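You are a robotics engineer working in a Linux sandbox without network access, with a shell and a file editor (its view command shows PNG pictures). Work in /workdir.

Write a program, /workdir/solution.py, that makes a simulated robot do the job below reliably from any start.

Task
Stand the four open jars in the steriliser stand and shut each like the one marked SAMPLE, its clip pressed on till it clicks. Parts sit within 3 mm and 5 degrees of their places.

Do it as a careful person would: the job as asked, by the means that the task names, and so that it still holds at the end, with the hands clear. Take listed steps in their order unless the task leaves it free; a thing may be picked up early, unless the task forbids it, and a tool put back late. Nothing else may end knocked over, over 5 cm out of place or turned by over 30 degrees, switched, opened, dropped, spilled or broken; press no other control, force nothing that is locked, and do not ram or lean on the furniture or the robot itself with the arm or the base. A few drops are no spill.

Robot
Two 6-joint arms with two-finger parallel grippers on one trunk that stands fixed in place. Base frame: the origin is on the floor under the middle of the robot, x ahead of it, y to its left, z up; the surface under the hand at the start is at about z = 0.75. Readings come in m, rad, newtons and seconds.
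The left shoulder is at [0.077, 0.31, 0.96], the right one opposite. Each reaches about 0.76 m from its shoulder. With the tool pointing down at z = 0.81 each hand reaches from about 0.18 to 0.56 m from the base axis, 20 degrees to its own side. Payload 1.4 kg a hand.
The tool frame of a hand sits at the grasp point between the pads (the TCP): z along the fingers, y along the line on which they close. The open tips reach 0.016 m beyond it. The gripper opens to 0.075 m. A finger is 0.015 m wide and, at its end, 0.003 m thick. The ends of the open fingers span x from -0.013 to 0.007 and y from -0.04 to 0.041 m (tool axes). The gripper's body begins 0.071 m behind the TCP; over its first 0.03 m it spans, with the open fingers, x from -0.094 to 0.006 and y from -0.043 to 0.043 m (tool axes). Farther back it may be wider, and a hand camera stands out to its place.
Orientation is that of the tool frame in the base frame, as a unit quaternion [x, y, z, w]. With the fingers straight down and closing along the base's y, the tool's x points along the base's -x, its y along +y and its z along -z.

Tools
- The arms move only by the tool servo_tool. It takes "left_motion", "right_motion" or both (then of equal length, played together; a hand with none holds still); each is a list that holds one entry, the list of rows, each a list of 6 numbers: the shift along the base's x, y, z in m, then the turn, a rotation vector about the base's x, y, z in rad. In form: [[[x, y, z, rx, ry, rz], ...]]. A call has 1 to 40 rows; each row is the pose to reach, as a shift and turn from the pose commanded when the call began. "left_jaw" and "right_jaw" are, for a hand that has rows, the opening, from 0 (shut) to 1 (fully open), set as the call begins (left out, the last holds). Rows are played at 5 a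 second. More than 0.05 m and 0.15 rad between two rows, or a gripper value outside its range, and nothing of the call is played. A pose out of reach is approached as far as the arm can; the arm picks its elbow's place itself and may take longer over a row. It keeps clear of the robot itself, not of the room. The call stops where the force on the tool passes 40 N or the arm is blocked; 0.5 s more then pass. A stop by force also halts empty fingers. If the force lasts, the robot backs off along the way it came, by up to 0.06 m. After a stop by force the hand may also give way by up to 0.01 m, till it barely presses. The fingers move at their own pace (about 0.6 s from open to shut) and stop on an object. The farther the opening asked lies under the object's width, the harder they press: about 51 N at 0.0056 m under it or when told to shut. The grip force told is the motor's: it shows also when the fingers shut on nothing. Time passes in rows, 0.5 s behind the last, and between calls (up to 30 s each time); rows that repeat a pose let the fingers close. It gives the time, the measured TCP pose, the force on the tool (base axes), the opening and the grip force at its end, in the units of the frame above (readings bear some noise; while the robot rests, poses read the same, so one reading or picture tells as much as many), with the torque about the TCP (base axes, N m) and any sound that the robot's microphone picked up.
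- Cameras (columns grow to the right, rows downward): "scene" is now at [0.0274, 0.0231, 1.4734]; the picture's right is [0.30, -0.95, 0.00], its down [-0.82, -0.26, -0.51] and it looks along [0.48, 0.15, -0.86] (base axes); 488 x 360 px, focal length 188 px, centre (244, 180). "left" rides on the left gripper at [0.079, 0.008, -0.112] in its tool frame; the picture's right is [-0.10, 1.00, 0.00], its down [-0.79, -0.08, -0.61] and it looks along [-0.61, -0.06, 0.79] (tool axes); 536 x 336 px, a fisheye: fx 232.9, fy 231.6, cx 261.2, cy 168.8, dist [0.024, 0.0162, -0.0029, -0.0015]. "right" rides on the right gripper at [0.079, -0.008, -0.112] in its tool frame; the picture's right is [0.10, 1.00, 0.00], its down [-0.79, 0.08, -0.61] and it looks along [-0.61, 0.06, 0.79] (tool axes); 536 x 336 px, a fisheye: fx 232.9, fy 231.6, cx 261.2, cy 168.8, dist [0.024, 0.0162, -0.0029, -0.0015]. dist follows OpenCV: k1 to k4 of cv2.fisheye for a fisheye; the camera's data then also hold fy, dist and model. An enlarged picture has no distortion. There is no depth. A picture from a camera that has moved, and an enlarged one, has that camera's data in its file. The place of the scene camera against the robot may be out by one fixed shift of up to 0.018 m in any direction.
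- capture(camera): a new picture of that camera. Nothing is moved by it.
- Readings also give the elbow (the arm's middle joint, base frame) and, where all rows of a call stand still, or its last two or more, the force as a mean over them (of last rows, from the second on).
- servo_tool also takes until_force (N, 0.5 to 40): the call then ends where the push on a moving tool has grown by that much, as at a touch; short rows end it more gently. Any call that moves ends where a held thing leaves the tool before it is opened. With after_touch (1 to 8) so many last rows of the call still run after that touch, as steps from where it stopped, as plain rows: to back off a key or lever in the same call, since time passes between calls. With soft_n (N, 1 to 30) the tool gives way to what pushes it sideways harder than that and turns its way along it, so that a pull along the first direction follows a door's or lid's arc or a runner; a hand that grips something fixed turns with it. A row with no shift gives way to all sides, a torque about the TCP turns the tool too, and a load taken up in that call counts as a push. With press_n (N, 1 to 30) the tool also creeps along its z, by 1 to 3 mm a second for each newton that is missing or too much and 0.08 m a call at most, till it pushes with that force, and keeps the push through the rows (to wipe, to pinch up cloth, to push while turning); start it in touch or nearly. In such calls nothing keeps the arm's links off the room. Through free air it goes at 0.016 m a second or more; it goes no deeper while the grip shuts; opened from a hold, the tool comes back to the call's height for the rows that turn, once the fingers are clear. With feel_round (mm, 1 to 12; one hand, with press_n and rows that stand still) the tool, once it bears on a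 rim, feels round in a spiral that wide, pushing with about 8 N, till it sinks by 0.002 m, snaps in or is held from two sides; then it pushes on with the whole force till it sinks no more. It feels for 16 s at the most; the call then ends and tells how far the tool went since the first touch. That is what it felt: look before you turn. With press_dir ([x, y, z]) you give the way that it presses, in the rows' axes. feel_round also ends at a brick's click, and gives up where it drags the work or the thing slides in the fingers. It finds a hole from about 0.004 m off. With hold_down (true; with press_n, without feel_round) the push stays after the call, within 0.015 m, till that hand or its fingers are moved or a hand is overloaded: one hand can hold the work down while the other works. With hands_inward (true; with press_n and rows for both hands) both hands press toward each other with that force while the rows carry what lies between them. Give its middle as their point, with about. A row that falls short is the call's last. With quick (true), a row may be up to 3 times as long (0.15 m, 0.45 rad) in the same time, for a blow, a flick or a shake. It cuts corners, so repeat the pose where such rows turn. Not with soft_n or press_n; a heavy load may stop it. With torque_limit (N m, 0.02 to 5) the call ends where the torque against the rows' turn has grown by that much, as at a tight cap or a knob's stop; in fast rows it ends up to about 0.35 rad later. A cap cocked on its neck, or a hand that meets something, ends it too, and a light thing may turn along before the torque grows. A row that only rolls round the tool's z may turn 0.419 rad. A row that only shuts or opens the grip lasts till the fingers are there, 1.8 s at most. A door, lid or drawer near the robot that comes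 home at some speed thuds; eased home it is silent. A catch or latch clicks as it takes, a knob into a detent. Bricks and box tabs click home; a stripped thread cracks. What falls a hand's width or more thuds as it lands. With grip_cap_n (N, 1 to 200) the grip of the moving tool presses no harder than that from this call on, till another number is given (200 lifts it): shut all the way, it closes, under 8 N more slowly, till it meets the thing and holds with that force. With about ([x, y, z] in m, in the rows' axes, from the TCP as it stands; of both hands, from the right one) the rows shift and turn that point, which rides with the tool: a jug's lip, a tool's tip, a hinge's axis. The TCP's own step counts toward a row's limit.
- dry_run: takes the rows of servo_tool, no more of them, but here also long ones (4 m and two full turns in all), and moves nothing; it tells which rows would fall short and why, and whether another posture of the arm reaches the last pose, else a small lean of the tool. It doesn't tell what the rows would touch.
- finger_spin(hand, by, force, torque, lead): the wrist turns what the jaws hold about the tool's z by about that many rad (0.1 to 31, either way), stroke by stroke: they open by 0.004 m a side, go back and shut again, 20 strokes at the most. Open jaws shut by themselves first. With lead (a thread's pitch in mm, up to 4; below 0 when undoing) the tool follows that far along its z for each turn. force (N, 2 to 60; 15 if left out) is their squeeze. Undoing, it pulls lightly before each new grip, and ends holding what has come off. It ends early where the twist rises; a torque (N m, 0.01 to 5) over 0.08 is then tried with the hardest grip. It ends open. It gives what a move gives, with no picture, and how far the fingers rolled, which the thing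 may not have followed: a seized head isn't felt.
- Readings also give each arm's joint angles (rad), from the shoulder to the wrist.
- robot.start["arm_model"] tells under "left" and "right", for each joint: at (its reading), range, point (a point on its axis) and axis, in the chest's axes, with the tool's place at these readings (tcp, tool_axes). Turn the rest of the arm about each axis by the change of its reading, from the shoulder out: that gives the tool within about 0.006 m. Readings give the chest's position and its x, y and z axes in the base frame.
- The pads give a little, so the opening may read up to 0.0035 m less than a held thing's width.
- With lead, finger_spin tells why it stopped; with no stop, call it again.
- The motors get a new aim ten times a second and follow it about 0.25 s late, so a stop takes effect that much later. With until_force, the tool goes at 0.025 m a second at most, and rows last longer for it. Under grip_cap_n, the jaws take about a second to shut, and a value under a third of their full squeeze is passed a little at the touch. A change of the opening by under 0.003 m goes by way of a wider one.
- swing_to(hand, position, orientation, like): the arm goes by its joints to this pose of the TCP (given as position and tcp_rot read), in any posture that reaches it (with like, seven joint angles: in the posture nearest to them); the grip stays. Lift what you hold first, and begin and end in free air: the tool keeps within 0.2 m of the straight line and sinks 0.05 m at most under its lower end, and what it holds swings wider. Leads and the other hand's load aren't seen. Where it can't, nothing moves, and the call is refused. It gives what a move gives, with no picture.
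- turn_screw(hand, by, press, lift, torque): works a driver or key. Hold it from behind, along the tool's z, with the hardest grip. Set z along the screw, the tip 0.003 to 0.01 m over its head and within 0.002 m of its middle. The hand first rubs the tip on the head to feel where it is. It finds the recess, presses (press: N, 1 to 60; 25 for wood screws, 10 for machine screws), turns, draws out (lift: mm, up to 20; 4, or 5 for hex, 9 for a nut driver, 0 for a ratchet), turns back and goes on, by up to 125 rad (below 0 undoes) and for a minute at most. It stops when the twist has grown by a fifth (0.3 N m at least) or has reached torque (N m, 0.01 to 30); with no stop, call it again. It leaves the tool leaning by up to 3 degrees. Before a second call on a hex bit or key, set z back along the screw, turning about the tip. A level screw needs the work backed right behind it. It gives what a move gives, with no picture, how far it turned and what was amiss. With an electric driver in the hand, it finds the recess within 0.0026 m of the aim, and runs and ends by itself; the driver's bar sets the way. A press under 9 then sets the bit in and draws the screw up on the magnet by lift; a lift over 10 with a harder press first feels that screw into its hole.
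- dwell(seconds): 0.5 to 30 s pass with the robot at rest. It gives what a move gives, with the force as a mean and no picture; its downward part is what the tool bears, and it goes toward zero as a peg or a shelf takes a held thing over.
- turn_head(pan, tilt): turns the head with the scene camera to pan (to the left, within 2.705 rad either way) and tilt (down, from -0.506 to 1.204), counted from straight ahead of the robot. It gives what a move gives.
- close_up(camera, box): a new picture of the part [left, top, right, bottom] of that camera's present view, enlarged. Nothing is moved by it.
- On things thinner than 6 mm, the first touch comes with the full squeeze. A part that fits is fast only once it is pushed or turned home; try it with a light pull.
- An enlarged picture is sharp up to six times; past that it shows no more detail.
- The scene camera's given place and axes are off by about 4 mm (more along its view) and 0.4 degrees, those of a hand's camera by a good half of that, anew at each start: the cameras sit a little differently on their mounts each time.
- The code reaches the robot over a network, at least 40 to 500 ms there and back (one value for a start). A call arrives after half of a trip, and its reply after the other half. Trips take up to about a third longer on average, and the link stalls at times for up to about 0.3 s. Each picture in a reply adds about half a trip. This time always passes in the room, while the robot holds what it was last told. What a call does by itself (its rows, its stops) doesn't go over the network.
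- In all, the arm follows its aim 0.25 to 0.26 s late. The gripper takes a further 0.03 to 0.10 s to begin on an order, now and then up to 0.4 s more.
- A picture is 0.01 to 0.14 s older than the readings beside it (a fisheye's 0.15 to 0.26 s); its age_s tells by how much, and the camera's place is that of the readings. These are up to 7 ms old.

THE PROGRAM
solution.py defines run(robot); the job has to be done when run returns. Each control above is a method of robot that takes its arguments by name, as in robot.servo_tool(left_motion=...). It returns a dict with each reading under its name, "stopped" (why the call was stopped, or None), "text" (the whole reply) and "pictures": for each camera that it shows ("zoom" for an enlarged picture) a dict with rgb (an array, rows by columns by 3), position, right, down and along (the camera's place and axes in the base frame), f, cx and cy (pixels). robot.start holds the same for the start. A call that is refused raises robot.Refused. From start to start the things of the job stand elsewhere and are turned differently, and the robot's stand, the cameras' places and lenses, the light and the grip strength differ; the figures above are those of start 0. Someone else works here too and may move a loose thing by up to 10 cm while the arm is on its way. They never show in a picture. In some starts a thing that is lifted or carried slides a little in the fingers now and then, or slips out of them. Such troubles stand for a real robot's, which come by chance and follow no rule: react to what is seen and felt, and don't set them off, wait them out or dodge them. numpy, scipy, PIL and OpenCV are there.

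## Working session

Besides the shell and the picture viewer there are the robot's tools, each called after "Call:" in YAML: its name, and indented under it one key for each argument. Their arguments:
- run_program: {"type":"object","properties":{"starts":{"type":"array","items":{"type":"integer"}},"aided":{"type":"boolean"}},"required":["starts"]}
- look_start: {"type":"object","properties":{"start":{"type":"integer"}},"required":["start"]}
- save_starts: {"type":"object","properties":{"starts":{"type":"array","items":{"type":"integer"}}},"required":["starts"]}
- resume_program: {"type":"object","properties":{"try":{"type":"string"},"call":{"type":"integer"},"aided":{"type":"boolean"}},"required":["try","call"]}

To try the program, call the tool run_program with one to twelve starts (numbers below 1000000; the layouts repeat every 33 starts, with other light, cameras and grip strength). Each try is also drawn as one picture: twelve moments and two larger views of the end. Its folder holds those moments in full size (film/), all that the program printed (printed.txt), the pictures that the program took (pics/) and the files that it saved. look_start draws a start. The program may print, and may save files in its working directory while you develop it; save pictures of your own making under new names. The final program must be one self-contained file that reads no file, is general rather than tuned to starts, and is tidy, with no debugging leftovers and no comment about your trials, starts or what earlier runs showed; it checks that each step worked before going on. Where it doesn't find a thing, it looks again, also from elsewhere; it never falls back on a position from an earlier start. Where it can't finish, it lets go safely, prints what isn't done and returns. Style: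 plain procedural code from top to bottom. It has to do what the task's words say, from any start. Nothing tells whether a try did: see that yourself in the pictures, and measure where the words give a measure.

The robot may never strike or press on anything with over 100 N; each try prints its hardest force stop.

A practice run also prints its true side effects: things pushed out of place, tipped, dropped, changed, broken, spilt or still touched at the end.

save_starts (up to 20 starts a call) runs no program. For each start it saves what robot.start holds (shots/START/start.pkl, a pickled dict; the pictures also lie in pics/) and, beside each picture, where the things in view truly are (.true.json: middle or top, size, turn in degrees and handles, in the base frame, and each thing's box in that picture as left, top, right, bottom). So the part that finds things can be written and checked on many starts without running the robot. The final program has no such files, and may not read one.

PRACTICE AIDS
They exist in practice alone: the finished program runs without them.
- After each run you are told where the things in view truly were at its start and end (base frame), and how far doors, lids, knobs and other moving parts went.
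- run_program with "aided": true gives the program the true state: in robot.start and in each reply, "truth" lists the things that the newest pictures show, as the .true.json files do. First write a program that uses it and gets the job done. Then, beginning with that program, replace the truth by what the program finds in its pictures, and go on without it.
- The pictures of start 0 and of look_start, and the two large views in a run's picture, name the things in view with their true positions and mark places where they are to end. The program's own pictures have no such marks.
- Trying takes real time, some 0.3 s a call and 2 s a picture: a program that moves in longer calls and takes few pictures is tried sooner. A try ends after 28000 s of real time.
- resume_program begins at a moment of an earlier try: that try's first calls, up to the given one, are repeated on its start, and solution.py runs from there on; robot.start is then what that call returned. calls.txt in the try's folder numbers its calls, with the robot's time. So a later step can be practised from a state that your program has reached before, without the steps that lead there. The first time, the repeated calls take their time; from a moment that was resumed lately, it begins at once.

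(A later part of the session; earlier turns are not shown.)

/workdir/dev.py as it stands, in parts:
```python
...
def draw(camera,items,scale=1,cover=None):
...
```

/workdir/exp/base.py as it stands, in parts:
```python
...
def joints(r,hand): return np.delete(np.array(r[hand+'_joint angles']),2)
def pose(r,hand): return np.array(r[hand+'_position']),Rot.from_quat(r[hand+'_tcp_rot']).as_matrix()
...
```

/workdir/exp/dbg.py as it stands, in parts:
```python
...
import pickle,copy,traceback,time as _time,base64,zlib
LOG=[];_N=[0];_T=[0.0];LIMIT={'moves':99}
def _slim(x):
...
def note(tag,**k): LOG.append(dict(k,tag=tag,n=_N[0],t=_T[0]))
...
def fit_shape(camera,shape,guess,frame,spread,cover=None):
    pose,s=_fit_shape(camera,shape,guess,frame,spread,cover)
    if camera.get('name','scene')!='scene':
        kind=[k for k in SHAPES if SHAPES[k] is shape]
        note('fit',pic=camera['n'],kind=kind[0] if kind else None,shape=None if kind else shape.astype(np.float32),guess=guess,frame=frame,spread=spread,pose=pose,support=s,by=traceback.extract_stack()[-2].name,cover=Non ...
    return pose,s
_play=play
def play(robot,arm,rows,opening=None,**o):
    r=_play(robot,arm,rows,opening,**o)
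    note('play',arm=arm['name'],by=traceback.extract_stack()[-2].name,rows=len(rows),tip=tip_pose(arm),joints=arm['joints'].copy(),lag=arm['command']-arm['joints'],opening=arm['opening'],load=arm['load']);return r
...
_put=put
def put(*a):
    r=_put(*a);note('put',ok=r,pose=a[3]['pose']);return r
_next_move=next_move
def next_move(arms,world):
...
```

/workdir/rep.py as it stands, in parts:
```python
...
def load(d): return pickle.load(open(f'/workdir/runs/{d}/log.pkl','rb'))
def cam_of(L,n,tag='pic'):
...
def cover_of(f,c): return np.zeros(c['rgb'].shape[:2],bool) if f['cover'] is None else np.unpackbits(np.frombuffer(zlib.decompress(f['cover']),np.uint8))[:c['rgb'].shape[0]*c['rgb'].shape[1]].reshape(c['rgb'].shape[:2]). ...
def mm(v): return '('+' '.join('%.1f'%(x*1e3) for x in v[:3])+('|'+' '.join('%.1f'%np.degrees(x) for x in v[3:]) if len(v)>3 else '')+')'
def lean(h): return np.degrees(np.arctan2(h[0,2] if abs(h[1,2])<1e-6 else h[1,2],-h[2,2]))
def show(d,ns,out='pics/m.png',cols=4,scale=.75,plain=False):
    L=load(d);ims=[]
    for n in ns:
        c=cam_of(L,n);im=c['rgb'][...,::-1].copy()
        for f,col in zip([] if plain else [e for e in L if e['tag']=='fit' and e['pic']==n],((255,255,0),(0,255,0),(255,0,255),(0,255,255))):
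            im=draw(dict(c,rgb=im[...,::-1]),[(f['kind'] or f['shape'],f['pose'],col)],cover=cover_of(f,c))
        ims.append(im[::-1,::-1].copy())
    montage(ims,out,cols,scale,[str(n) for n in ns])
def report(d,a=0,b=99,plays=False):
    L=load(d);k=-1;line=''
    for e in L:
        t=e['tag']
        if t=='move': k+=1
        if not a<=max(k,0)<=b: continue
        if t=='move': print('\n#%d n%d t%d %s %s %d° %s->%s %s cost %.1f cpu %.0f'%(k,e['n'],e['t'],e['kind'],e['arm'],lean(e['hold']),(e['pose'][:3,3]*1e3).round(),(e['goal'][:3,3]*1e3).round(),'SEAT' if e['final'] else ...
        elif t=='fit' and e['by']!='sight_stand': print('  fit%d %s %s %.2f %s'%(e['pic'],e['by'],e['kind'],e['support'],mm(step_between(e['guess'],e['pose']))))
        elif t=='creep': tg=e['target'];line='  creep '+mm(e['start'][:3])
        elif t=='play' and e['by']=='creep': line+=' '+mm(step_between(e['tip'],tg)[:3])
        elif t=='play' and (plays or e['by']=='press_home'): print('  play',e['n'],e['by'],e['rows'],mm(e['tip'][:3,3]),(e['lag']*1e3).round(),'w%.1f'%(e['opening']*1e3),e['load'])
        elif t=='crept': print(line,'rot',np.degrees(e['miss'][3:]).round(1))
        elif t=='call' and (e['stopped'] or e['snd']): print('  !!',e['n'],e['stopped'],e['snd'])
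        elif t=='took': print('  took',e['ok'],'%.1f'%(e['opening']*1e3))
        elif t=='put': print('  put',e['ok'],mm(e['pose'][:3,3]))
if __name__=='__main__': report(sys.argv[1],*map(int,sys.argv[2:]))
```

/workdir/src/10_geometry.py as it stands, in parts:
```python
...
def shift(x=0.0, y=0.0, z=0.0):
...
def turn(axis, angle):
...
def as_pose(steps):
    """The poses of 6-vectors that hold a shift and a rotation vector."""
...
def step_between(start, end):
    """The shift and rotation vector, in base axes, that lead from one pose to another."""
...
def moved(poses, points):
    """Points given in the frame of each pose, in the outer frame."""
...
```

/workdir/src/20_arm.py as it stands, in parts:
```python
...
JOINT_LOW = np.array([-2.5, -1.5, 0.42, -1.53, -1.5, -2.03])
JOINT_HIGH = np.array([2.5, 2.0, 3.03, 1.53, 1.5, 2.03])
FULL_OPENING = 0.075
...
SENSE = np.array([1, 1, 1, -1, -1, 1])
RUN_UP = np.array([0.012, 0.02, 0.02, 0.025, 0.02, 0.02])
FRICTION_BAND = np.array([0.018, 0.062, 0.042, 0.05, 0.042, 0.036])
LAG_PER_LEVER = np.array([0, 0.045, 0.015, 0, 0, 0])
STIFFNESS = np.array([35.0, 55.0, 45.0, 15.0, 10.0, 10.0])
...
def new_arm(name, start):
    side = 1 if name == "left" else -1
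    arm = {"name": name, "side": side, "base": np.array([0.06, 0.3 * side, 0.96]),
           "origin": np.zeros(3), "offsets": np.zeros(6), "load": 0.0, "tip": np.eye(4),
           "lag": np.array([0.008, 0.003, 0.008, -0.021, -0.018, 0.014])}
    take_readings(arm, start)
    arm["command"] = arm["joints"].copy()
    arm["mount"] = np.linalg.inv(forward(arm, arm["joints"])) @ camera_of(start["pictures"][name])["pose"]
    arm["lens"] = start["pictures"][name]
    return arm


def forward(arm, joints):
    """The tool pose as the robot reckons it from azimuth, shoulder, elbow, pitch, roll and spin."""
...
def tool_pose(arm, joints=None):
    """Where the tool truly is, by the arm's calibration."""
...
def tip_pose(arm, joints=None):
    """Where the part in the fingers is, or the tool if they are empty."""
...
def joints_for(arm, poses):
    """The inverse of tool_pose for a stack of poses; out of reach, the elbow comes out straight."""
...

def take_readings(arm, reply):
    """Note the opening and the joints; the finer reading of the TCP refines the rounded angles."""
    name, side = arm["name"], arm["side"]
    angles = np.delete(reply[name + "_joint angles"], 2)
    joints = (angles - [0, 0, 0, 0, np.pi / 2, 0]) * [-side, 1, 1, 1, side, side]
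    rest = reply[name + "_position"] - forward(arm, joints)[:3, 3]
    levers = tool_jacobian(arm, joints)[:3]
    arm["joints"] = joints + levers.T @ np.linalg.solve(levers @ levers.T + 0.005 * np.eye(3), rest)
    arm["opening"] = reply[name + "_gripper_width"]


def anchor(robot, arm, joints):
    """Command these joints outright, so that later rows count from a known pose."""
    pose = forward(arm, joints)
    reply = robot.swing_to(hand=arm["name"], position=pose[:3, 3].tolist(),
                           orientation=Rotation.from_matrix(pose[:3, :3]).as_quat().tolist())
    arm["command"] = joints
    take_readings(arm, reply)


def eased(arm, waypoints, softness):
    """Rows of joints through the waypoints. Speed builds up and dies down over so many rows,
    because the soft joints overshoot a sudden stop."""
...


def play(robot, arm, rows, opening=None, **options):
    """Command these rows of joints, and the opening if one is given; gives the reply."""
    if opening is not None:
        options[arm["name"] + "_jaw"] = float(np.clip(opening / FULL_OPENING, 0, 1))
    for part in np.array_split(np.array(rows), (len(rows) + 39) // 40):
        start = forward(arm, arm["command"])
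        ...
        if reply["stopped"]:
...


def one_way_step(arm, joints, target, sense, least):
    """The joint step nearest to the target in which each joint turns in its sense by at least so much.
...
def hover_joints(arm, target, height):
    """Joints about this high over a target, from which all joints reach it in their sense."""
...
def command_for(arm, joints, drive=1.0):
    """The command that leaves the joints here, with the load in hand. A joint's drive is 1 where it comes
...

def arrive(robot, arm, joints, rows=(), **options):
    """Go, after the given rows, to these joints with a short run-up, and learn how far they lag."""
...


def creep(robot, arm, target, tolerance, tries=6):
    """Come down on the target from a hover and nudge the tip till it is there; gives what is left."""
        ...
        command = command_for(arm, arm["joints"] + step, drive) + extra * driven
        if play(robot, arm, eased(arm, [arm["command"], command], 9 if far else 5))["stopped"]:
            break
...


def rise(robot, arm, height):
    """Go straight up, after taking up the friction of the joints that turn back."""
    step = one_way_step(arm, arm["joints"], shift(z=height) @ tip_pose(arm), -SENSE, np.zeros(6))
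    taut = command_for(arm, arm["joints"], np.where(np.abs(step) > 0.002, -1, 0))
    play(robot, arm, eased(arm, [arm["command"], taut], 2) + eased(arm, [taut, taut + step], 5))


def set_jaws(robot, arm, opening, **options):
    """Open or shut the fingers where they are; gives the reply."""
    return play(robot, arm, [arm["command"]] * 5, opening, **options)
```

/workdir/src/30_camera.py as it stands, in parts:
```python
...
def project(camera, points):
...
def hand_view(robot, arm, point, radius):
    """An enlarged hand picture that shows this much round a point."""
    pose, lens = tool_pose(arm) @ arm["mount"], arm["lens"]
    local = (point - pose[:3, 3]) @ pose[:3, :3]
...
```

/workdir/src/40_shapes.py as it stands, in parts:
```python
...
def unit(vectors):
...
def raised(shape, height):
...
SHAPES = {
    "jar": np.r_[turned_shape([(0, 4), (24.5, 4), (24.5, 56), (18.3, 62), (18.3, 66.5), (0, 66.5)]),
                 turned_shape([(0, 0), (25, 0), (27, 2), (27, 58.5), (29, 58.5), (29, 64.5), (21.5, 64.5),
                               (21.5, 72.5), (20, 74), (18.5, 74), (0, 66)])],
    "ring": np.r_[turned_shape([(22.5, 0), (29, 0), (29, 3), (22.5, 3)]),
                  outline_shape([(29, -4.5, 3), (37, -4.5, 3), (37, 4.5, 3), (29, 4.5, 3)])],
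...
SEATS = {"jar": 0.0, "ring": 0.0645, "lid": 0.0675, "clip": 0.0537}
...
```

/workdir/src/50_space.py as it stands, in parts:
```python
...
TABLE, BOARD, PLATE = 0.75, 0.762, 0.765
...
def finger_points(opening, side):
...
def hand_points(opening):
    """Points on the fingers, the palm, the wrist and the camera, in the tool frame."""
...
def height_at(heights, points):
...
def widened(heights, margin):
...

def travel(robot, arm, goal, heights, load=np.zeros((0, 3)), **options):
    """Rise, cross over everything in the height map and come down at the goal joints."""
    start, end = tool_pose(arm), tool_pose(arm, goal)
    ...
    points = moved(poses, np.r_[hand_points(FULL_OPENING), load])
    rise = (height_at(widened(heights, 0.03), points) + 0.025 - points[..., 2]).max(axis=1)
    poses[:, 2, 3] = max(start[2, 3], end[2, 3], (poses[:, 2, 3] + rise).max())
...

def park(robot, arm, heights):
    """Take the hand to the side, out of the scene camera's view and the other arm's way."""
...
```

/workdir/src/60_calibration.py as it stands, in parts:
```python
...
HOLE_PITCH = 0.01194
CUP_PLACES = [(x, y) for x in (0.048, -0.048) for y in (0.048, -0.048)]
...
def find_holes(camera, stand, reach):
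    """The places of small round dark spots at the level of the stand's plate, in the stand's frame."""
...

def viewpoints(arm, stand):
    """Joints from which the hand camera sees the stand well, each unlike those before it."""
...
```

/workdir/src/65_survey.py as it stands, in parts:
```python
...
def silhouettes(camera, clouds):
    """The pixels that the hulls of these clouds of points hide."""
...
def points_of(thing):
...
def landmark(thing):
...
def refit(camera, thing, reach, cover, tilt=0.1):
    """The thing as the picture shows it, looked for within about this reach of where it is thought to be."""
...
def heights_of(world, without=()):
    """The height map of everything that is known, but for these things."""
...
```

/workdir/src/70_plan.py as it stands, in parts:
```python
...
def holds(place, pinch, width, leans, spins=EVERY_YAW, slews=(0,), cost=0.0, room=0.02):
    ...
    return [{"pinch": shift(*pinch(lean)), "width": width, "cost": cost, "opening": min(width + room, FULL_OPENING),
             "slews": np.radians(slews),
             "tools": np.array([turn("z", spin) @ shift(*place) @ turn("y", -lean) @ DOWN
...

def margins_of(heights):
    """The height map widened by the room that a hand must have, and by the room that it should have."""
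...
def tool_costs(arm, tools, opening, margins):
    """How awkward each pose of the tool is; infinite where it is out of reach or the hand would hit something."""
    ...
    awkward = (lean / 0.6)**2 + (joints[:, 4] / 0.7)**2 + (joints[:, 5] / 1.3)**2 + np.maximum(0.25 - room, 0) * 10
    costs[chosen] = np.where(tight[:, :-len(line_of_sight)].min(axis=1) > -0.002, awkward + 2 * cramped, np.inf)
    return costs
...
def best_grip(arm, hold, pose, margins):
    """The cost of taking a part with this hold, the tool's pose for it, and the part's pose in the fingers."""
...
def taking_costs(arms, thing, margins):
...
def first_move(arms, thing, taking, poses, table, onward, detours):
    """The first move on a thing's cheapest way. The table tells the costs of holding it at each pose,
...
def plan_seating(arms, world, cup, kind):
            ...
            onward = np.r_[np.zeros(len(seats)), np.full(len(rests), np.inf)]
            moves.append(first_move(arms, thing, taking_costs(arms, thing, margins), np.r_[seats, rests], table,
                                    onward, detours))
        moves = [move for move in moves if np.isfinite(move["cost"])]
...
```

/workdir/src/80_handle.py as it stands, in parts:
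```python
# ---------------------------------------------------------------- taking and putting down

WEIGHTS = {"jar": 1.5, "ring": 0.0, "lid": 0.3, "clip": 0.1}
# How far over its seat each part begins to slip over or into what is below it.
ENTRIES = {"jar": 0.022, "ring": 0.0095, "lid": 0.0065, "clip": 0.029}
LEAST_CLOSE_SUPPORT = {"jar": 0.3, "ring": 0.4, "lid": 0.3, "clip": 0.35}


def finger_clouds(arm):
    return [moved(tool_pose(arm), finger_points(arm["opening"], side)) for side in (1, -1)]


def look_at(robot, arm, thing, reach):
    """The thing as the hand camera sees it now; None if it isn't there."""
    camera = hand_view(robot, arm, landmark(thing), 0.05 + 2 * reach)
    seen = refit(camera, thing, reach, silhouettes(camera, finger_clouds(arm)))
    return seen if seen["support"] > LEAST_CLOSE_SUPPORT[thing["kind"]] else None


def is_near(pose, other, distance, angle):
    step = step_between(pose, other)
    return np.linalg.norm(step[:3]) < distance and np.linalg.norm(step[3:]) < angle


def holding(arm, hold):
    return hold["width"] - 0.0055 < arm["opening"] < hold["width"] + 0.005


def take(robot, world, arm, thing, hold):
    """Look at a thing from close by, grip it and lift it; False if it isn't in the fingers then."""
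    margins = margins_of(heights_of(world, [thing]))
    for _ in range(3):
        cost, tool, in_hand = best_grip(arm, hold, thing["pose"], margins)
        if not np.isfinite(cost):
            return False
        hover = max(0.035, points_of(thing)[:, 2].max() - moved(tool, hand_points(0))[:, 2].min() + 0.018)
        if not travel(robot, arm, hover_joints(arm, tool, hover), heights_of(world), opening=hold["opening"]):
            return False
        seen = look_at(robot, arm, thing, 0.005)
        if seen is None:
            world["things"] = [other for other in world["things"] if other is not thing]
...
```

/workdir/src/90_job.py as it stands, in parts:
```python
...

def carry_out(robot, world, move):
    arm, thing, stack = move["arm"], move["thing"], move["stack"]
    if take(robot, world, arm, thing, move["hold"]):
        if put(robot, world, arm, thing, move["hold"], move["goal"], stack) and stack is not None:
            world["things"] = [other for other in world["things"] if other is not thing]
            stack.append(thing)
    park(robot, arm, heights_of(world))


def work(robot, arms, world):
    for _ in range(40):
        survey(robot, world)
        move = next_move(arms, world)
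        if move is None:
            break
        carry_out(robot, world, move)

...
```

```bash
cd /workdir && cat runs/017_start20/pics/076_zoom.json; python3 - <<'E'
from rep import *
L=load('017_start20')
st=[e for e in L if e['tag']=='state'][1];arms,world=pickle.loads(st['state']);arm=arms[1]
print('offsets',arm['offsets'],'origin',arm['origin'],'lag',arm['lag'])
for e in L:
    if e['tag']=='play' and e['arm']=='right' and 73<e['n']<146: print(e['n'],e['by'],e['rows'],'t%.1f'%e['t'],mm(e['tip'][:3,3]),e['joints'].round(3),(e['lag']*1e3).round())
    if e['tag']=='call' and e['n'] in(74,75,85,86,141,143): print('   ',e['n'],e['r']['right_contact_force'])
for n in (76,87,98,109,142,144):
    j=json.load(open('runs/017_start20/pics/%03d_zoom.json'%n));pl=[e for e in L if e['tag']=='play' and e['n']<n][-1]
    print(n,mm(np.array(j['position'])-(forward(arm,pl['joints'])@np.array([.079,-.008,-.112,1]))[:3]),j.get('age_s'))
E
```

```text
offsets [-0.0028  0.0191 -0.014   0.1012 -0.0077  0.062 ] origin [ 0.0201 -0.013  -0.0036] lag [ 0.0094  0.0082  0.0047 -0.0192 -0.0166  0.0142]
    74 [-14.0, -1.8, -7.3]
    75 [7.6, 2.6, 2.9]
75 arrive 42 t193.4 (552.2 -17.5 866.0) [ 0.552  0.944  0.889  0.739  0.033 -0.087] [  8.  -1.  28. -26. -20.  12.]
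78 arrive 44 t203.7 (179.8 -479.3 1001.4) [-1.022 -0.15   1.862  1.318  0.007 -0.038] [  8.  16.  16. -24. -18.  15.]
    85 [-13.6, -2.3, -7.1]
    86 [11.8, 7.0, 0.9]
86 arrive 42 t224.3 (551.2 -20.9 845.1) [ 0.555  0.936  0.985  0.65   0.004 -0.11 ] [ 10. -22.  17. -19. -18.  16.]
89 arrive 43 t234.9 (179.0 -478.9 1001.5) [-1.023 -0.161  1.869  1.313  0.006 -0.037] [ 10.  22.   8. -18. -17.  16.]
97 arrive 42 t255.1 (552.5 -19.1 853.3) [ 0.557  0.924  0.979  0.653  0.004 -0.105] [  9. -13.  24. -23. -16.  13.]
100 arrive 44 t265.5 (178.6 -479.2 1001.9) [-1.027 -0.158  1.865  1.316  0.009 -0.031] [ 14.  18.  13. -21. -19.   9.]
108 arrive 42 t284.6 (549.7 -21.4 840.9) [0.545 0.938 0.997 0.646 0.107 0.148] [  9. -34.  17. -21. -13.  10.]
111 arrive 44 t295.0 (179.7 -478.9 1002.6) [-1.025 -0.161  1.864  1.316  0.011 -0.037] [ 12.  19.  13. -20. -19.  12.]
119 arrive 42 t313.5 (551.0 -19.5 841.4) [0.549 0.941 0.991 0.642 0.103 0.154] [  8. -45.  35. -29. -16.  14.]
122 arrive 44 t323.9 (179.4 -478.4 1001.7) [-1.025 -0.16   1.868  1.315  0.012 -0.033] [ 11.  17.  16. -22. -21.   9.]
130 arrive 42 t342.5 (550.5 -19.6 846.4) [ 0.559  0.936  0.981  0.654 -0.    -0.112] [  9. -27.  25. -24. -17.  14.]
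133 arrive 43 t352.7 (178.9 -478.1 1000.8) [-1.024 -0.162  1.873  1.312  0.009 -0.037] [ 11.  18.  10. -19. -20.  13.]
    141 [8.1, 4.5, 1.8]
141 arrive 42 t371.7 (551.6 -18.4 856.1) [ 0.56   0.92   0.976  0.66  -0.002 -0.11 ] [  8. -10.  23. -25. -16.  16.]
    143 [2.0, 0.4, 3.6]
143 arrive 22 t377.0 (547.9 -20.5 871.3) [ 0.553  0.895  0.96   0.705  0.025 -0.106] [  8.  33.  -6. -11. -16.  16.]
145 creep 9 t379.7 (550.6 -18.8 839.3) [ 0.563  0.957  0.967  0.658 -0.    -0.072] [  8.  33.  -7. -24. -14.  13.]cat: runs/017_start20/pics/076_zoom.json: No such file or directory
Traceback (most recent call last):
  File "<stdin>", line 9, in <module>
FileNotFoundError: [Errno 2] No such file or directory: 'runs/017_start20/pics/076_zoom.json'
```

```bash
cd /workdir && python3 - <<'E'
p='src/20_arm.py';s=open(p).read()
s=s.replace('''FRICTION_BAND = np.array([0.018, 0.062, 0.042, 0.05, 0.042, 0.036])
''','')
s=s.replace('''"load": 0.0, "tip": np.eye(4),
''','''"load": 0.0, "tip": np.eye(4), "misses": [],
''')
a=s.index('def anchor(');b=s.index('def eased(')
s=s[:a]+'''def anchor(robot, arm, reply):
    """After a stop, command the arm outright to where it is, so that later rows count from a known pose."""
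    name, arm["command"] = arm["name"], arm["joints"]
    try:
        take_readings(arm, robot.swing_to(hand=name, position=list(reply[name + "_position"]),
                                          orientation=list(reply[name + "_tcp_rot"]),
                                          like=list(reply[name + "_joint angles"])))
    except robot.Refused:
        pass


'''+s[b:]
s=s.replace('''        take_readings(arm, reply)
        if reply["stopped"]:
            anchor(robot, arm, np.clip(arm["joints"], JOINT_LOW, JOINT_HIGH))
            break
    return reply
''','''        take_readings(arm, reply)
        arm["clicked"] |= any(sound in reply["text"].partition("heard:")[2] for sound in ("click", "snap"))
        if reply["stopped"]:
            anchor(robot, arm, reply)
            return False
    return True
''')
s=s.replace('"misses": [],\n           "lag"','"misses": [],\n           "clicked": False, "lag"')
s=s.replace('and the opening if one is given; gives the reply.','and the opening if one is given; False if the arm is stopped.')
a=s.index('def arrive(');b=s.index('def creep(')
s=s[:a]+'''def leg(arm, command, path, softness):
    """Rows that lead from a command along a path of joints, with each joint's friction taken up."""
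    drives = np.tanh(np.diff(path, axis=0) * SENSE / 0.004)
    commands = np.clip([command_for(arm, *pair) for pair in zip(path, np.r_[drives[:1], drives])],
                       JOINT_LOW - [0, 0, 0.1, 0, 0, 0], JOINT_HIGH)
    commands[0] = command + 0.7 * (commands[0] - command)
    return eased(arm, [command, commands[0]], 1) + eased(arm, commands, softness)


def arrive(robot, arm, start, joints):
    """Go from the start to these joints with a short run-up, and learn how far they lag."""
    behind = joints - SENSE * RUN_UP
    rows = leg(arm, arm["command"], [start, behind], 7)
    rows += leg(arm, rows[-1], [behind, joints], 6)
    if not play(robot, arm, rows):
        return False
    arm["lag"] = arm["lag"] + np.clip(arm["command"] - command_for(arm, arm["joints"]), -0.02, 0.02) * 0.4
    return True


'''+s[b:]
s=s.replace('''        if play(robot, arm, eased(arm, [arm["command"], command], 9 if far else 5))["stopped"]:''','''        if not play(robot, arm, eased(arm, [arm["command"], command], 9 if far else 6)):''')
a=s.index('def rise(')
s=s[:a]+'''def rise(robot, arm, height):
    """Go straight up."""
    step = one_way_step(arm, arm["joints"], shift(z=height) @ tip_pose(arm), -SENSE, np.zeros(6))
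    play(robot, arm, leg(arm, arm["command"], [arm["joints"], arm["joints"] + step], 6))


def set_jaws(robot, arm, opening):
    """Open or shut the fingers where they are."""
    play(robot, arm, [arm["command"]] * 5, opening)


'''
s=s.replace('def play(robot, arm, rows, opening=None, **options):','def play(robot, arm, rows, opening=None):')
s=s.replace('''    if opening is not None:
        options[arm["name"] + "_jaw"] = float(np.clip(opening / FULL_OPENING, 0, 1))
''','''    options = {} if opening is None else {arm["name"] + "_jaw": float(np.clip(opening / FULL_OPENING, 0, 1))}
''')
open(p,'w').write(s)

p='src/50_space.py';s=open(p).read()
s=s.replace('load=np.zeros((0, 3)), **options):','load=np.zeros((0, 3)), opening=None):')
a=s.index('    rise = (height_at');b=s.index('def park')
s=s[:a]+'''    climb = (height_at(widened(heights, 0.03), points) + 0.025 - points[..., 2]).max(axis=1)
    poses[:, 2, 3] = max(start[2, 3], end[2, 3], (poses[:, 2, 3] + climb).max())
    path = np.clip(joints_for(arm, poses), JOINT_LOW, JOINT_HIGH)
    rows = leg(arm, arm["command"], [arm["joints"], path[0]], 5)
    rows += leg(arm, rows[-1], path, 6)
    return play(robot, arm, rows, opening) and arrive(robot, arm, path[-1], goal)


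'''+s[b:]
s=s.replace('come down at the goal joints."""','come down at the goal joints; False if stopped."""')
open(p,'w').write(s)

p='src/30_camera.py';s=open(p).read()
s=s.replace('''    """An enlarged hand picture that shows this much round a point."""
''','''    """An enlarged hand picture that shows this much round a point, taken once the arm has come to rest."""
    play(robot, arm, [arm["command"]])
''')
open(p,'w').write(s)

p='src/70_plan.py';s=open(p).read()
s=s.replace('''    costs[chosen] = np.where(''','''    for miss in arm["misses"]:
        awkward += 2 * np.exp(-((joints - miss)**2).sum(axis=1) / 0.1)
    costs[chosen] = np.where(''')
open(p,'w').write(s)
E
sed -n 1,60p src/70_plan.py | head -5; python3 - <<'E'
import os;os.chdir('/workdir')
from rep import *
# same-picture check of jar against cup
for d in('015_start3','017_start18','017_start20'):
    L=load(d)
    for i,e in enumerate(L):
        if e['tag']=='move': mv=e
        if e['tag']=='put' and mv['kind']=='jar' and mv['final']:
            f=[x for x in L[:i] if x['tag']=='fit'][-1];c=cam_of(L,f['pic']);cov=cover_of(f,c)
            jar=f['pose'];foot=shift(*mv['goal'][:2,3],PLATE)
            cup,s=fit_shape(c,SHAPES['cup'],foot,foot,[.002,.002,.002,0,0,0],cov|silhouettes(c,[moved(jar,SHAPES['jar'][:,:3])]))
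            out=[]
            for dz in(0,.001):
                g=shift(z=dz)@cup;j,s2=fit_shape(c,SHAPES['jar'][SHAPES['jar'][:,2]>.022],g,g,[.002,.002,0,0,0,0],cov)
                out.append(mm((j-g)[:3,3])+' %.2f'%s2)
            j3,s3=fit_shape(c,SHAPES['jar'][SHAPES['jar'][:,2]>.022],cup,shift(z=.04)@cup,[.003,.003,.003,.1,.1,0],cov)
            print(d,f['pic'],'cup',mm((cup-foot)[:3,3]),'%.2f'%s,'tied',out,'free',mm(step_between(cup,j3)),'%.2f'%s3,'sight',unit(jar[:3,3]-c['pose'][:3,3]).round(2))
E
```

```text
# ---------------------------------------------------------------- choosing holds

HOVER = 0.04
EXTRA_MOVE = 4.0

015_start3 61 cup (-0.9 -2.7 -0.5) 0.39 tied ['(-0.7 2.1 0.0) 0.36', '(-1.4 2.5 0.0) 0.43'] free (-2.6 3.4 2.3|0.5 0.5 0.0) 0.51 sight [ 0.32 -0.22 -0.92]
017_start18 64 cup (1.0 -2.4 -1.0) 0.43 tied ['(-0.9 1.1 0.0) 0.33', '(-1.3 1.6 0.0) 0.33'] free (-2.6 2.9 4.2|0.2 0.1 0.0) 0.52 sight [ 0.35 -0.25 -0.9 ]
017_start18 93 cup (-1.9 0.3 1.7) 0.43 tied ['(0.6 0.0 0.0) 0.48', '(0.1 0.2 0.0) 0.51'] free (-0.7 0.6 1.0|0.4 0.7 0.0) 0.54 sight [ 0.35 -0.13 -0.93]
017_start18 119 cup (1.4 -0.1 -1.1) 0.41 tied ['(0.0 -1.8 0.0) 0.34', '(-0.6 -0.9 0.0) 0.35'] free (-2.1 0.5 3.7|0.2 0.4 0.0) 0.53 sight [ 0.31 -0.22 -0.93]
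017_start18 150 cup (-1.5 -0.7 -1.1) 0.49 tied ['(-0.4 1.9 0.0) 0.34', '(-0.2 1.7 0.0) 0.36'] free (-2.0 3.0 3.6|0.4 0.7 0.0) 0.53 sight [ 0.29 -0.12 -0.95]
017_start20 65 cup (0.8 -1.3 0.7) 0.26 tied ['(-0.3 0.7 0.0) 0.29', '(-0.5 0.8 0.0) 0.31'] free (-0.5 0.9 5.1|-0.1 -0.3 0.0) 0.55 sight [ 0.55 -0.35 -0.76]
017_start20 165 cup (1.4 1.7 0.3) 0.38 tied ['(0.1 -3.7 0.0) 0.46', '(-1.1 -4.3 0.0) 0.54'] free (-1.5 -4.4 1.1|-0.0 0.2 0.0) 0.55 sight [ 0.52  0.34 -0.79]
017_start20 193 cup (1.3 -2.4 -0.9) 0.37 tied ['(1.8 -0.1 0.0) 0.36', '(0.9 0.9 0.0) 0.38'] free (-1.1 3.2 4.1|0.3 -0.1 0.0) 0.56 sight [ 0.47 -0.3  -0.83]
017_start20 224 cup (1.1 -4.5 2.2) 0.42 tied ['(2.2 -0.5 0.0) 0.34', '(1.8 0.4 0.0) 0.34'] free (0.4 3.3 5.1|-0.2 -0.2 0.0) 0.54 sight [ 0.33 -0.37 -0.87]
017_start20 253 cup (0.8 0.7 -1.2) 0.36 tied ['(-0.0 -0.2 0.0) 0.37', '(-0.9 -0.8 0.0) 0.36'] free (-2.8 -1.9 3.6|-0.0 0.3 0.0) 0.54 sight [ 0.31  0.35 -0.88]
017_start20 282 cup (2.2 0.5 -0.1) 0.34 tied ['(0.3 -1.3 0.0) 0.38', '(-1.1 -0.7 0.0) 0.46'] free (-2.5 0.7 2.3|-0.0 -0.3 0.0) 0.59 sight [ 0.62 -0.39 -0.68]
```

```bash
cd /workdir && cat > t24.py <<'E'
from rep import *
def register(camera,stand):
    spots=find_holes(camera,stand,0.105)
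    if len(spots)<8: return None,0,0
    phase=np.exp(2j*np.pi*spots/HOLE_PITCH).mean(0)
    holes=np.rint(spots/HOLE_PITCH-np.angle(phase)/2/np.pi)*HOLE_PITCH
    pixels=project(camera,moved(stand,np.c_[spots,np.zeros(len(spots))]));holes=np.c_[holes,np.zeros(len(holes))]
    spread=np.array([.004,.004,.004,.005,.005,.005])
    def err(v): return np.r_[(project(camera,moved(stand@as_pose(v*spread),holes))-pixels).ravel()/.3,v*.7]
    sol=least_squares(err,np.r_[np.angle(phase)/2/np.pi*HOLE_PITCH,0,0,0,0]/spread,loss='cauchy')
    good=(np.abs(sol.fun[:-6].reshape(-1,2)).max(1)<3)
    return stand@as_pose(sol.x*spread),good.sum(),len(spots)
if __name__=='__main__':
  for d in('015_start3','017_start18','017_start20','018_start3'):
    L=load(d)
    for i,e in enumerate(L):
        if e['tag']=='state': arms,world=pickle.loads(e['state'])
        if e['tag']=='move': mv=e
        if e['tag']=='put' and mv['final']:
            f=[x for x in L[:i] if x['tag']=='fit'][-1];c=cam_of(L,f['pic']);cov=cover_of(f,c)
            st,g,n=register(c,world['stand'])
            if st is None: print('none');continue
            rel=np.linalg.inv(st)@f['pose'];k=np.argmin(np.linalg.norm(np.array(CUP_PLACES)-rel[:2,3],axis=1))
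            seat=st@shift(*CUP_PLACES[k],SEATS[mv['kind']])
            print(d,f['pic'],mv['kind'],g,n,'stand',mm(step_between(world['stand'],st)),'part',mm((f['pose']-seat)[:3,3]),'%.2f'%f['support'],end=' ')
            if mv['kind']=='jar':
              sh=SHAPES['jar'][SHAPES['jar'][:,2]>.022]
              for dz in(0.001,.002):
                g=shift(z=dz)@seat;j,s2=fit_shape(c,sh,g,g,[.002,.002,0,0,0,0],cov);print('tied',mm((j-g)[:2,3]),'%.2f'%s2,end=' ')
            print()
E
python3 t24.py
```

```text
015_start3 61 jar 53 66 stand (-2.3 -1.1 1.2|0.1 0.0 -0.5) part (-1.6 1.3 0.6) 0.51 tied (-1.3 1.0) 0.48 tied (-1.7 1.2) 0.41 
015_start3 86 ring 94 113 stand (-1.1 -0.1 1.2|0.0 -0.1 -0.4) part (-2.6 2.8 1.0) 0.38 
015_start3 114 ring 87 100 stand (-2.8 -0.2 1.0|0.1 0.2 -0.4) part (-0.4 -0.7 0.4) 0.83 
015_start3 139 lid 80 90 stand (-1.3 -1.2 1.0|0.1 -0.1 -0.4) part (0.3 -1.0 0.5) 0.73 
017_start18 64 jar 31 35 stand (-0.1 0.1 2.5|0.0 -0.1 -0.2) part (-1.2 0.4 0.5) 0.51 tied (-1.3 0.6) 0.50 tied (-1.8 0.8) 0.41 
017_start18 93 jar 27 32 stand (-2.1 0.2 1.9|0.1 0.0 -0.3) part (-0.5 1.0 0.6) 0.53 tied (-0.1 0.8) 0.51 tied (-0.7 0.9) 0.41 
017_start18 119 jar 24 33 stand (-0.7 0.1 1.9|-0.1 0.0 -0.2) part (0.3 0.2 0.7) 0.52 tied (0.5 -0.1) 0.51 tied (0.1 0.2) 0.44 
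017_start18 150 jar 39 50 stand (-2.7 0.9 1.5|0.2 0.1 -0.2) part (-0.8 1.1 0.7) 0.52 tied (-0.5 1.0) 0.50 tied (-0.9 1.1) 0.43 
017_start18 180 ring 26 31 stand (-0.3 0.3 2.6|-0.1 -0.1 -0.3) part (-3.3 3.7 3.7) 0.36 
017_start18 209 ring 27 31 stand (-0.3 -0.3 2.3|-0.2 -0.2 -0.2) part (-0.7 0.9 4.2) 0.35 
017_start18 239 ring 29 31 stand (0.1 -0.1 2.8|-0.1 -0.2 -0.2) part (-2.7 3.9 4.1) 0.38 
017_start18 271 ring 28 30 stand (-0.0 -0.1 2.2|-0.1 -0.1 -0.3) part (-1.3 -0.3 4.4) 0.36 
017_start18 303 ring 25 27 stand (0.4 -0.9 1.8|-0.1 -0.3 -0.4) part (-1.4 -0.5 3.8) 0.35 
017_start20 65 jar 26 29 stand (0.9 -0.7 5.2|-0.1 -0.4 -0.1) part (-0.3 0.2 0.1) 0.53 tied (-1.2 0.8) 0.49 tied (-2.5 1.2) 0.38 
017_start20 165 jar 29 30 stand (-0.2 -0.3 1.4|0.2 -0.1 -0.5) part (0.6 -2.0 0.0) 0.52 tied (0.1 -2.3) 0.47 tied (-1.1 -2.7) 0.39 
017_start20 193 jar 28 31 stand (-0.3 -0.0 2.5|0.1 -0.3 -0.3) part (0.5 0.9 0.3) 0.55 tied (0.1 1.1) 0.52 tied (-0.7 1.4) 0.42 
017_start20 224 jar 26 32 stand (1.3 -2.1 6.8|-0.6 -0.5 -0.3) part (0.8 0.3 0.3) 0.52 tied (0.6 0.5) 0.49 tied (0.2 0.9) 0.39 
017_start20 253 jar 52 62 stand (-1.2 -0.0 2.2|0.3 -0.0 -0.3) part (-0.4 -1.2 0.4) 0.53 tied (-0.5 -1.3) 0.51 tied (-0.8 -1.7) 0.42 
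017_start20 282 jar 34 41 stand (-0.4 0.9 2.3|0.1 -0.1 0.2) part (0.4 0.4 0.1) 0.55 tied (-1.2 1.4) 0.50 tied (-3.3 2.1) 0.45 
017_start20 311 ring 10 12 stand (-0.3 0.6 3.8|0.0 -0.0 -0.1) part (2.7 -3.8 4.1) 0.31 
017_start20 341 ring 9 12 stand (1.0 -0.6 4.5|0.1 -0.1 0.1) part (3.0 -3.8 3.7) 0.31 
017_start20 374 ring 10 11 stand (1.0 -0.7 4.2|0.0 -0.2 -0.0) part (2.0 -3.2 1.7) 0.32 
018_start3 23 ring 66 81 stand (-2.2 -0.7 1.5|0.0 0.1 -0.5) part (-0.8 0.6 -0.2) 0.86 
018_start3 49 lid 77 92 stand (-1.7 -1.2 0.9|0.0 -0.0 -0.4) part (-0.1 0.3 0.4) 0.73 
018_start3 84 clip 56 67 stand (-1.0 0.2 0.8|0.2 -0.1 -0.3) part (-0.4 0.0 -0.3) 0.60 
```

```bash
cd /workdir && python3 - <<'E'
p='src/60_calibration.py';s=open(p).read()
a=s.index('def viewpoints(')
s=s[:a]+'''def stand_by_holes(camera, stand):
    """The stand's pose as a few of its holes show it, if that is within half their pitch; else None."""
    spots = find_holes(camera, stand, 0.105)
    if len(spots) < 8:
        return None
    phase = np.angle(np.exp(2j * np.pi * spots / HOLE_PITCH).mean(axis=0)) / (2 * np.pi)
    holes = np.c_[np.rint(spots / HOLE_PITCH - phase) * HOLE_PITCH, np.zeros(len(spots))]
    pixels = project(camera, moved(stand, np.c_[spots, np.zeros(len(spots))]))
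    spread = np.array([0.01, 0.01, 0.006, 0.007, 0.007, 0.007])

    def errors(values):
        return np.r_[(project(camera, moved(stand @ as_pose(values * spread), holes)) - pixels).ravel() / 0.3, values]

    solution = least_squares(errors, np.r_[phase * HOLE_PITCH, np.zeros(4)] / spread, loss="cauchy")
    matched = np.abs(solution.fun[:-6]).reshape(-1, 2).max(axis=1) < 3
    step = solution.x * spread
    step[:2] -= np.rint(step[:2] / HOLE_PITCH) * HOLE_PITCH
    return stand @ as_pose(step) if matched.sum() >= max(8, 0.6 * len(spots)) else None


'''+s[a:]
open(p,'w').write(s)

open('src/80_handle.py','w').write('''# ---------------------------------------------------------------- taking and putting down

WEIGHTS = {"jar": 1.5, "ring": 0.0, "lid": 0.3, "clip": 0.1}
# How far over its seat each part begins to slip over or into what is below it.
ENTRIES = {"jar": 0.022, "ring": 0.0095, "lid": 0.0065, "clip": 0.029}
LEAST_CLOSE_SUPPORT = {"jar": 0.36, "ring": 0.5, "lid": 0.36, "clip": 0.38}


def finger_clouds(arm):
    return [moved(tool_pose(arm), finger_points(arm["opening"], side)) for side in (1, -1)]


def spot(camera, arm, thing, reach):
    """The thing as this hand picture shows it; None if it isn't within a few times this reach."""
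    cover = silhouettes(camera, finger_clouds(arm))
    seen = max((refit(camera, thing, reach * factor, cover, 0.1 * factor) for factor in (1, 2)),
               key=lambda seen: seen["support"])
    return seen if seen["support"] > LEAST_CLOSE_SUPPORT[thing["kind"]] else None


def is_near(pose, other, distance, angle):
    step = step_between(pose, other)
    return np.linalg.norm(step[:3]) < distance and np.linalg.norm(step[3:]) < angle


def holding(arm, hold):
    return hold["width"] - 0.004 < arm["opening"] < hold["width"] + 0.005


def forget(world, thing):
    world["things"] = [other for other in world["things"] if other is not thing]


def let_go(robot, arm, hold, height):
    set_jaws(robot, arm, hold["opening"])
    arm["tip"], arm["load"] = np.eye(4), 0.0
    rise(robot, arm, height)


def take(robot, world, arm, thing, hold):
    """Look at a thing from close by, grip it and lift it; False if it isn't in the fingers then."""
    margins = margins_of(heights_round(world, thing))
    for _ in range(3):
        cost, tool, in_hand = best_grip(arm, hold, thing["pose"], margins)
        if not np.isfinite(cost):
            return False
        hover = max(0.035, points_of(thing)[:, 2].max() - moved(tool, hand_points(0))[:, 2].min() + 0.018)
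        if not travel(robot, arm, hover_joints(arm, tool, hover), heights_of(world), opening=hold["opening"]):
            return False
        seen = spot(hand_view(robot, arm, landmark(thing), 0.06), arm, thing, 0.005)
        if seen is None:
            forget(world, thing)
            return False
        planned, tool = tool, seen["pose"] @ np.linalg.inv(thing["pose"]) @ tool
        thing["pose"] = seen["pose"]
        if is_near(planned, tool, 0.005, 0.07):
            break
    if np.linalg.norm(creep(robot, arm, tool, 0.0015)) < 0.005:
        set_jaws(robot, arm, 0)
    if not holding(arm, hold):
        let_go(robot, arm, hold, hover)
        return False
    arm["tip"], arm["load"] = in_hand, WEIGHTS[thing["kind"]]
    rise(robot, arm, 0.03)
    return True


def held_part(camera, arm, kind, hold):
    """The pose of the part in the fingers, in the tool frame; None if the picture doesn't show it there."""
    tool, cover = tool_pose(arm), silhouettes(camera, finger_clouds(arm))
    slack = 0.1 if kind == "ring" else 0.03
    fits = [fit_shape(camera, SHAPES[kind], tip_pose(arm), tool @ hold["pinch"],
                      [0.003 * factor, 0.0006, 0.003 * factor, slack, 0.1 * factor, slack], cover) for factor in (1, 2.5)]
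    pose, support = max(fits, key=lambda fit: fit[1])
    return np.linalg.inv(tool) @ pose if support > LEAST_CLOSE_SUPPORT[kind] else None


def seat_view(robot, world, arm, point, seat):
    """A hand picture at the stand. Where it shows enough holes, they trim the arm's calibration for this seat."""
    camera = hand_view(robot, arm, point, 0.085)
    stand = stand_by_holes(camera, world["stand"])
    camera["trimmed"] = stand is not None
    if camera["trimmed"]:
        error = (stand @ np.linalg.inv(world["stand"]) @ seat - seat)[:3, 3]
        arm["origin"], camera["pose"] = arm["origin"] - error, shift(*-error) @ camera["pose"]
    return camera


def stack_foot(camera, stack, guess, clouds):
    """Where the picture shows the foot of a stack's axis; the guess if it doesn't."""
    foot = shift(*guess[:2, 3], PLATE)
    shape = np.concatenate([raised(SHAPES[part["kind"]], SEATS[part["kind"]]) for part in stack if part["kind"] != "clip"])
    shape = shape[(shape[:, 2] > ENTRIES["jar"]) & (np.hypot(shape[:, 0], shape[:, 1]) < 0.0292)]
    spread = [0.0015, 0.0015, 0.0008] if camera["trimmed"] else [0.003, 0.003, 0.003]
    pose, support = fit_shape(camera, shape, foot, foot, [*spread, 0, 0, 0], silhouettes(camera, clouds))
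    return (pose if support > 0.3 else foot)[:3, 3]


def press_home(robot, arm):
    """Press harder and harder till the clip clicks."""
    for force in (4, 8, 12, 16, 20):
        arm["load"] = -force
        if arm["clicked"] or not play(robot, arm, eased(arm, [arm["command"], command_for(arm, arm["joints"])], 4)):
            break
    arm["load"] = 0.0
    play(robot, arm, eased(arm, [arm["command"], command_for(arm, arm["joints"], 0)], 4))


def handiest(arm, hold, goals, margins):
    """The goal at which the part, as it lies in the fingers, is easiest to let go of; None if none will do."""
    costs = tool_costs(arm, goals @ np.linalg.inv(arm["tip"]), hold["opening"], margins)
    return goals[np.argmin(costs)] if np.isfinite(costs).any() else None


def hover_over(robot, world, arm, thing, hold, goal, stack):
    """Carry the part to just over its goal and measure both there. Gives the goal as seen; None if the part is lost."""
    kind, heights = thing["kind"], heights_of(world, [thing])
    hover = max(0.035, 0 if stack is None else ENTRIES[kind] + 0.02)
    for _ in range(4):
        planned = goal @ np.linalg.inv(arm["tip"])
        there = travel(robot, arm, hover_joints(arm, goal, hover), heights, moved(arm["tip"], SHAPES[kind][::7, :3]))
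        if not holding(arm, hold):
            return None
        middle, origin = (landmark(dict(thing, pose=tip_pose(arm))) + goal[:3, 3]) / 2, arm["origin"]
        camera = hand_view(robot, arm, middle, 0.07) if stack is None else seat_view(robot, world, arm, middle, goal)
        in_hand = held_part(camera, arm, kind, hold)
        arm["tip"] = arm["tip"] if in_hand is None else in_hand
        if stack:
            foot = stack_foot(camera, stack, goal, [*finger_clouds(arm), points_of(dict(thing, pose=tip_pose(arm)))])
            goal = shift(*foot + [0, 0, SEATS[kind]] - goal[:3, 3]) @ goal
        if there and is_near(shift(*arm["origin"] - origin) @ planned, goal @ np.linalg.inv(arm["tip"]), 0.005, 0.06):
            break
    return goal


def lower(robot, arm, kind, goal, stack):
    """Ease the part onto its goal. A ring is left over the jar's neck, which is in the way of the inner finger."""
    if stack is not None:
        creep(robot, arm, shift(z=ENTRIES[kind] + 0.003) @ goal, 0.001)
    if stack is None or kind != "ring":
        creep(robot, arm, shift(z=0.003) @ goal, 0.001, tries=4)
        creep(robot, arm, shift(z=-0.001) @ goal, 0.005, tries=2)
    if stack is not None and kind == "clip":
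        press_home(robot, arm)


def sits_well(robot, world, arm, thing, stack):
    """Look at a part that was left on a stack and note where it is; whether it sits as it should."""
    kind, goal = thing["kind"], thing["pose"]
    camera = seat_view(robot, world, arm, landmark(thing) - [0, 0, SEATS[kind] / 3], goal)
    foot = stack_foot(camera, [*stack, thing], goal, finger_clouds(arm))
    seat = foot + [0, 0, SEATS[kind]]
    seen = spot(camera, arm, dict(thing, pose=shift(*seat - goal[:3, 3]) @ goal), 0.003)
    if seen is None:
        forget(world, thing)
        return False
    thing["pose"] = seen["pose"]
    for part in stack:
        part["pose"] = shift(*(foot - part["pose"][:3, 3])[:2]) @ part["pose"]
    if kind == "jar" and camera["trimmed"]:
        seat = goal[:3, 3]
    return (np.linalg.norm(seen["pose"][:3, 3] - seat) < 0.0024 and seen["pose"][2, 2] > np.cos(0.06)
            and (kind != "clip" or arm["clicked"]))


def put(robot, world, arm, thing, hold, goal, stack):
    """Put the part down at its goal, which is a seat on a stack or else on the board; whether that worked."""
    kind, arm["clicked"] = thing["kind"], False
    margins = margins_of(heights_of(world, [thing, *(stack or [])]))
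    goal = handiest(arm, hold, np.array([goal @ turn("z", spin) for spin in hold["spins"]]), margins)
    goal = hover_over(robot, world, arm, thing, hold, goal, stack)
    if goal is None:
        forget(world, thing)
        let_go(robot, arm, hold, 0.02)
        return False
    lower(robot, arm, kind, goal, stack)
    thing["pose"] = goal
    let_go(robot, arm, hold, 0.04)
    if stack is not None:
        return sits_well(robot, world, arm, thing, stack)
    seen = spot(hand_view(robot, arm, landmark(thing), 0.06), arm, thing, 0.003)
    if seen is None:
        forget(world, thing)
        return False
    thing["pose"] = seen["pose"]
    return True


''')
p='src/70_plan.py';s=open(p).read()
s=s.replace('"slews": np.radians(slews),','"spins": spins, "slews": np.radians(slews),')
s=s.replace('''def margins_of(''','''def heights_round(world, thing):
    """The height map without a thing, and without the stack that it lies on, if it does."""
    below = [part for part in sum(world["stacks"], []) if np.linalg.norm((part["pose"] - thing["pose"])[:2, 3]) < 0.015]
    return heights_of(world, [thing, *below])


def margins_of(''')
s=s.replace('''            moves.append(first_move(arms, thing, taking_costs(arms, thing, margins), np.r_[seats, rests], table,
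                                    onward, detours))''','''            taking = taking_costs(arms, thing, margins_of(heights_round(world, thing)))
            moves.append(first_move(arms, thing, taking, np.r_[seats, rests], table, onward, detours))''')
open(p,'w').write(s)
p='src/90_job.py';s=open(p).read()
a=s.index('def carry_out');b=s.index('def work(')
s=s[:a]+'''def carry_out(robot, world, move):
    """Take a thing and put it down; whether that worked."""
    arm, thing, stack, origin = move["arm"], move["thing"], move["stack"], move["arm"]["origin"]
    worked = (take(robot, world, arm, thing, move["hold"])
              and put(robot, world, arm, thing, move["hold"], move["goal"], stack))
    if not worked:
        arm["misses"].append(arm["joints"])
    elif stack is not None:
        forget(world, thing)
        stack.append(thing)
    arm["origin"] = origin
    park(robot, arm, heights_of(world))
    return worked


'''+s[b:]
open(p,'w').write(s)

p='exp/dbg.py';s=open(p).read()
s=s.replace('''def play(robot,arm,rows,opening=None,**o):
    r=_play(robot,arm,rows,opening,**o)''','''def play(robot,arm,rows,opening=None):
    r=_play(robot,arm,rows,opening)''')
s=s.replace('''_next_move=next_move''','''_sbh=stand_by_holes
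def stand_by_holes(c,st):
    r=_sbh(c,st);note('holes',pic=c['n'],step=None if r is None else step_between(st,r));return r
_next_move=next_move''')
s=s.replace("r=_put(*a);note('put',ok=r,pose=a[3]['pose'])","r=_put(*a);note('put',ok=r,pose=a[3]['pose'],off=min([(np.linalg.inv(a[1]['stand'])@a[3]['pose'])[:3,3]-[*c,SEATS[a[3]['kind']]] for c in CUP_PLACES],key=np.linalg.norm))")
s=s.replace("note('fit',pic=camera['n'],","note('fit',pic=camera['n'],campose=camera['pose'],")
s=s.replace("LIMIT={'moves':99}","LIMIT={'moves':26}")
open(p,'w').write(s)
p='rep.py';s=open(p).read()
s=s.replace("print('  put',e['ok'],mm(e['pose'][:3,3]))","print('  put',e['ok'],mm(e['pose'][:3,3]),mm(e['off']) if 'off' in e else '')\n        elif t=='holes': print('  holes',e['pic'],e['step'] if e['step'] is None else mm(e['step']))")
s=s.replace("im=draw(dict(c,rgb=im[...,::-1]),","im=draw(dict(c,rgb=im[...,::-1],pose=f.get('campose',c['pose'])),")
s=s.replace("if __name__","""def brief(d):
    L=load(d);out=[];k=-1
    for e in L:
        t=e['tag']
        if t=='move': k+=1;out.append('%d:n%d %s%s%d%s'%(k,e['n'],e['kind'][0].upper(),e['arm'][0],round(lean(e['hold'])),'' if e['final'] else '~'))
        elif t=='call' and (e['stopped'] or (e['snd'] and e['snd']!=['heard: snap'])):
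            w='[%d %s %s]'%(e['n'],(e['stopped'] or '')[:70],' '.join(e['snd']))
            if out: out[-1]+=w
            else: out.append(w)
        elif t=='took' and not e['ok']: out[-1]+=' NOTAKE'
        elif t=='put': out[-1]+=(' %.1f'%(np.linalg.norm(e['off'][:2])*1e3) if np.linalg.norm(e['off'])<.02 else '')+('' if e['ok'] else ' NOPUT')
    arms,world=pickle.loads([e for e in L if e['tag']=='state'][-1]['state'])
    print(d,'t%d'%L[-1]['t'],[len(s) for s in world['stacks']],'loose',[t['kind'] for t in world['things'] if t['kind']!='sample'],'|',' | '.join(out))
if sys.argv[1:2]==['b']:
    for d in sorted(glob.glob('/workdir/runs/%s*'%sys.argv[2])):
        try: brief(os.path.basename(d))
        except Exception as x: print(d,repr(x))
elif __name__""")
open(p,'w').write(s)
E
./build.sh exp/dbg.py; python3 -c "import solution"
```

```text
(no output)
```

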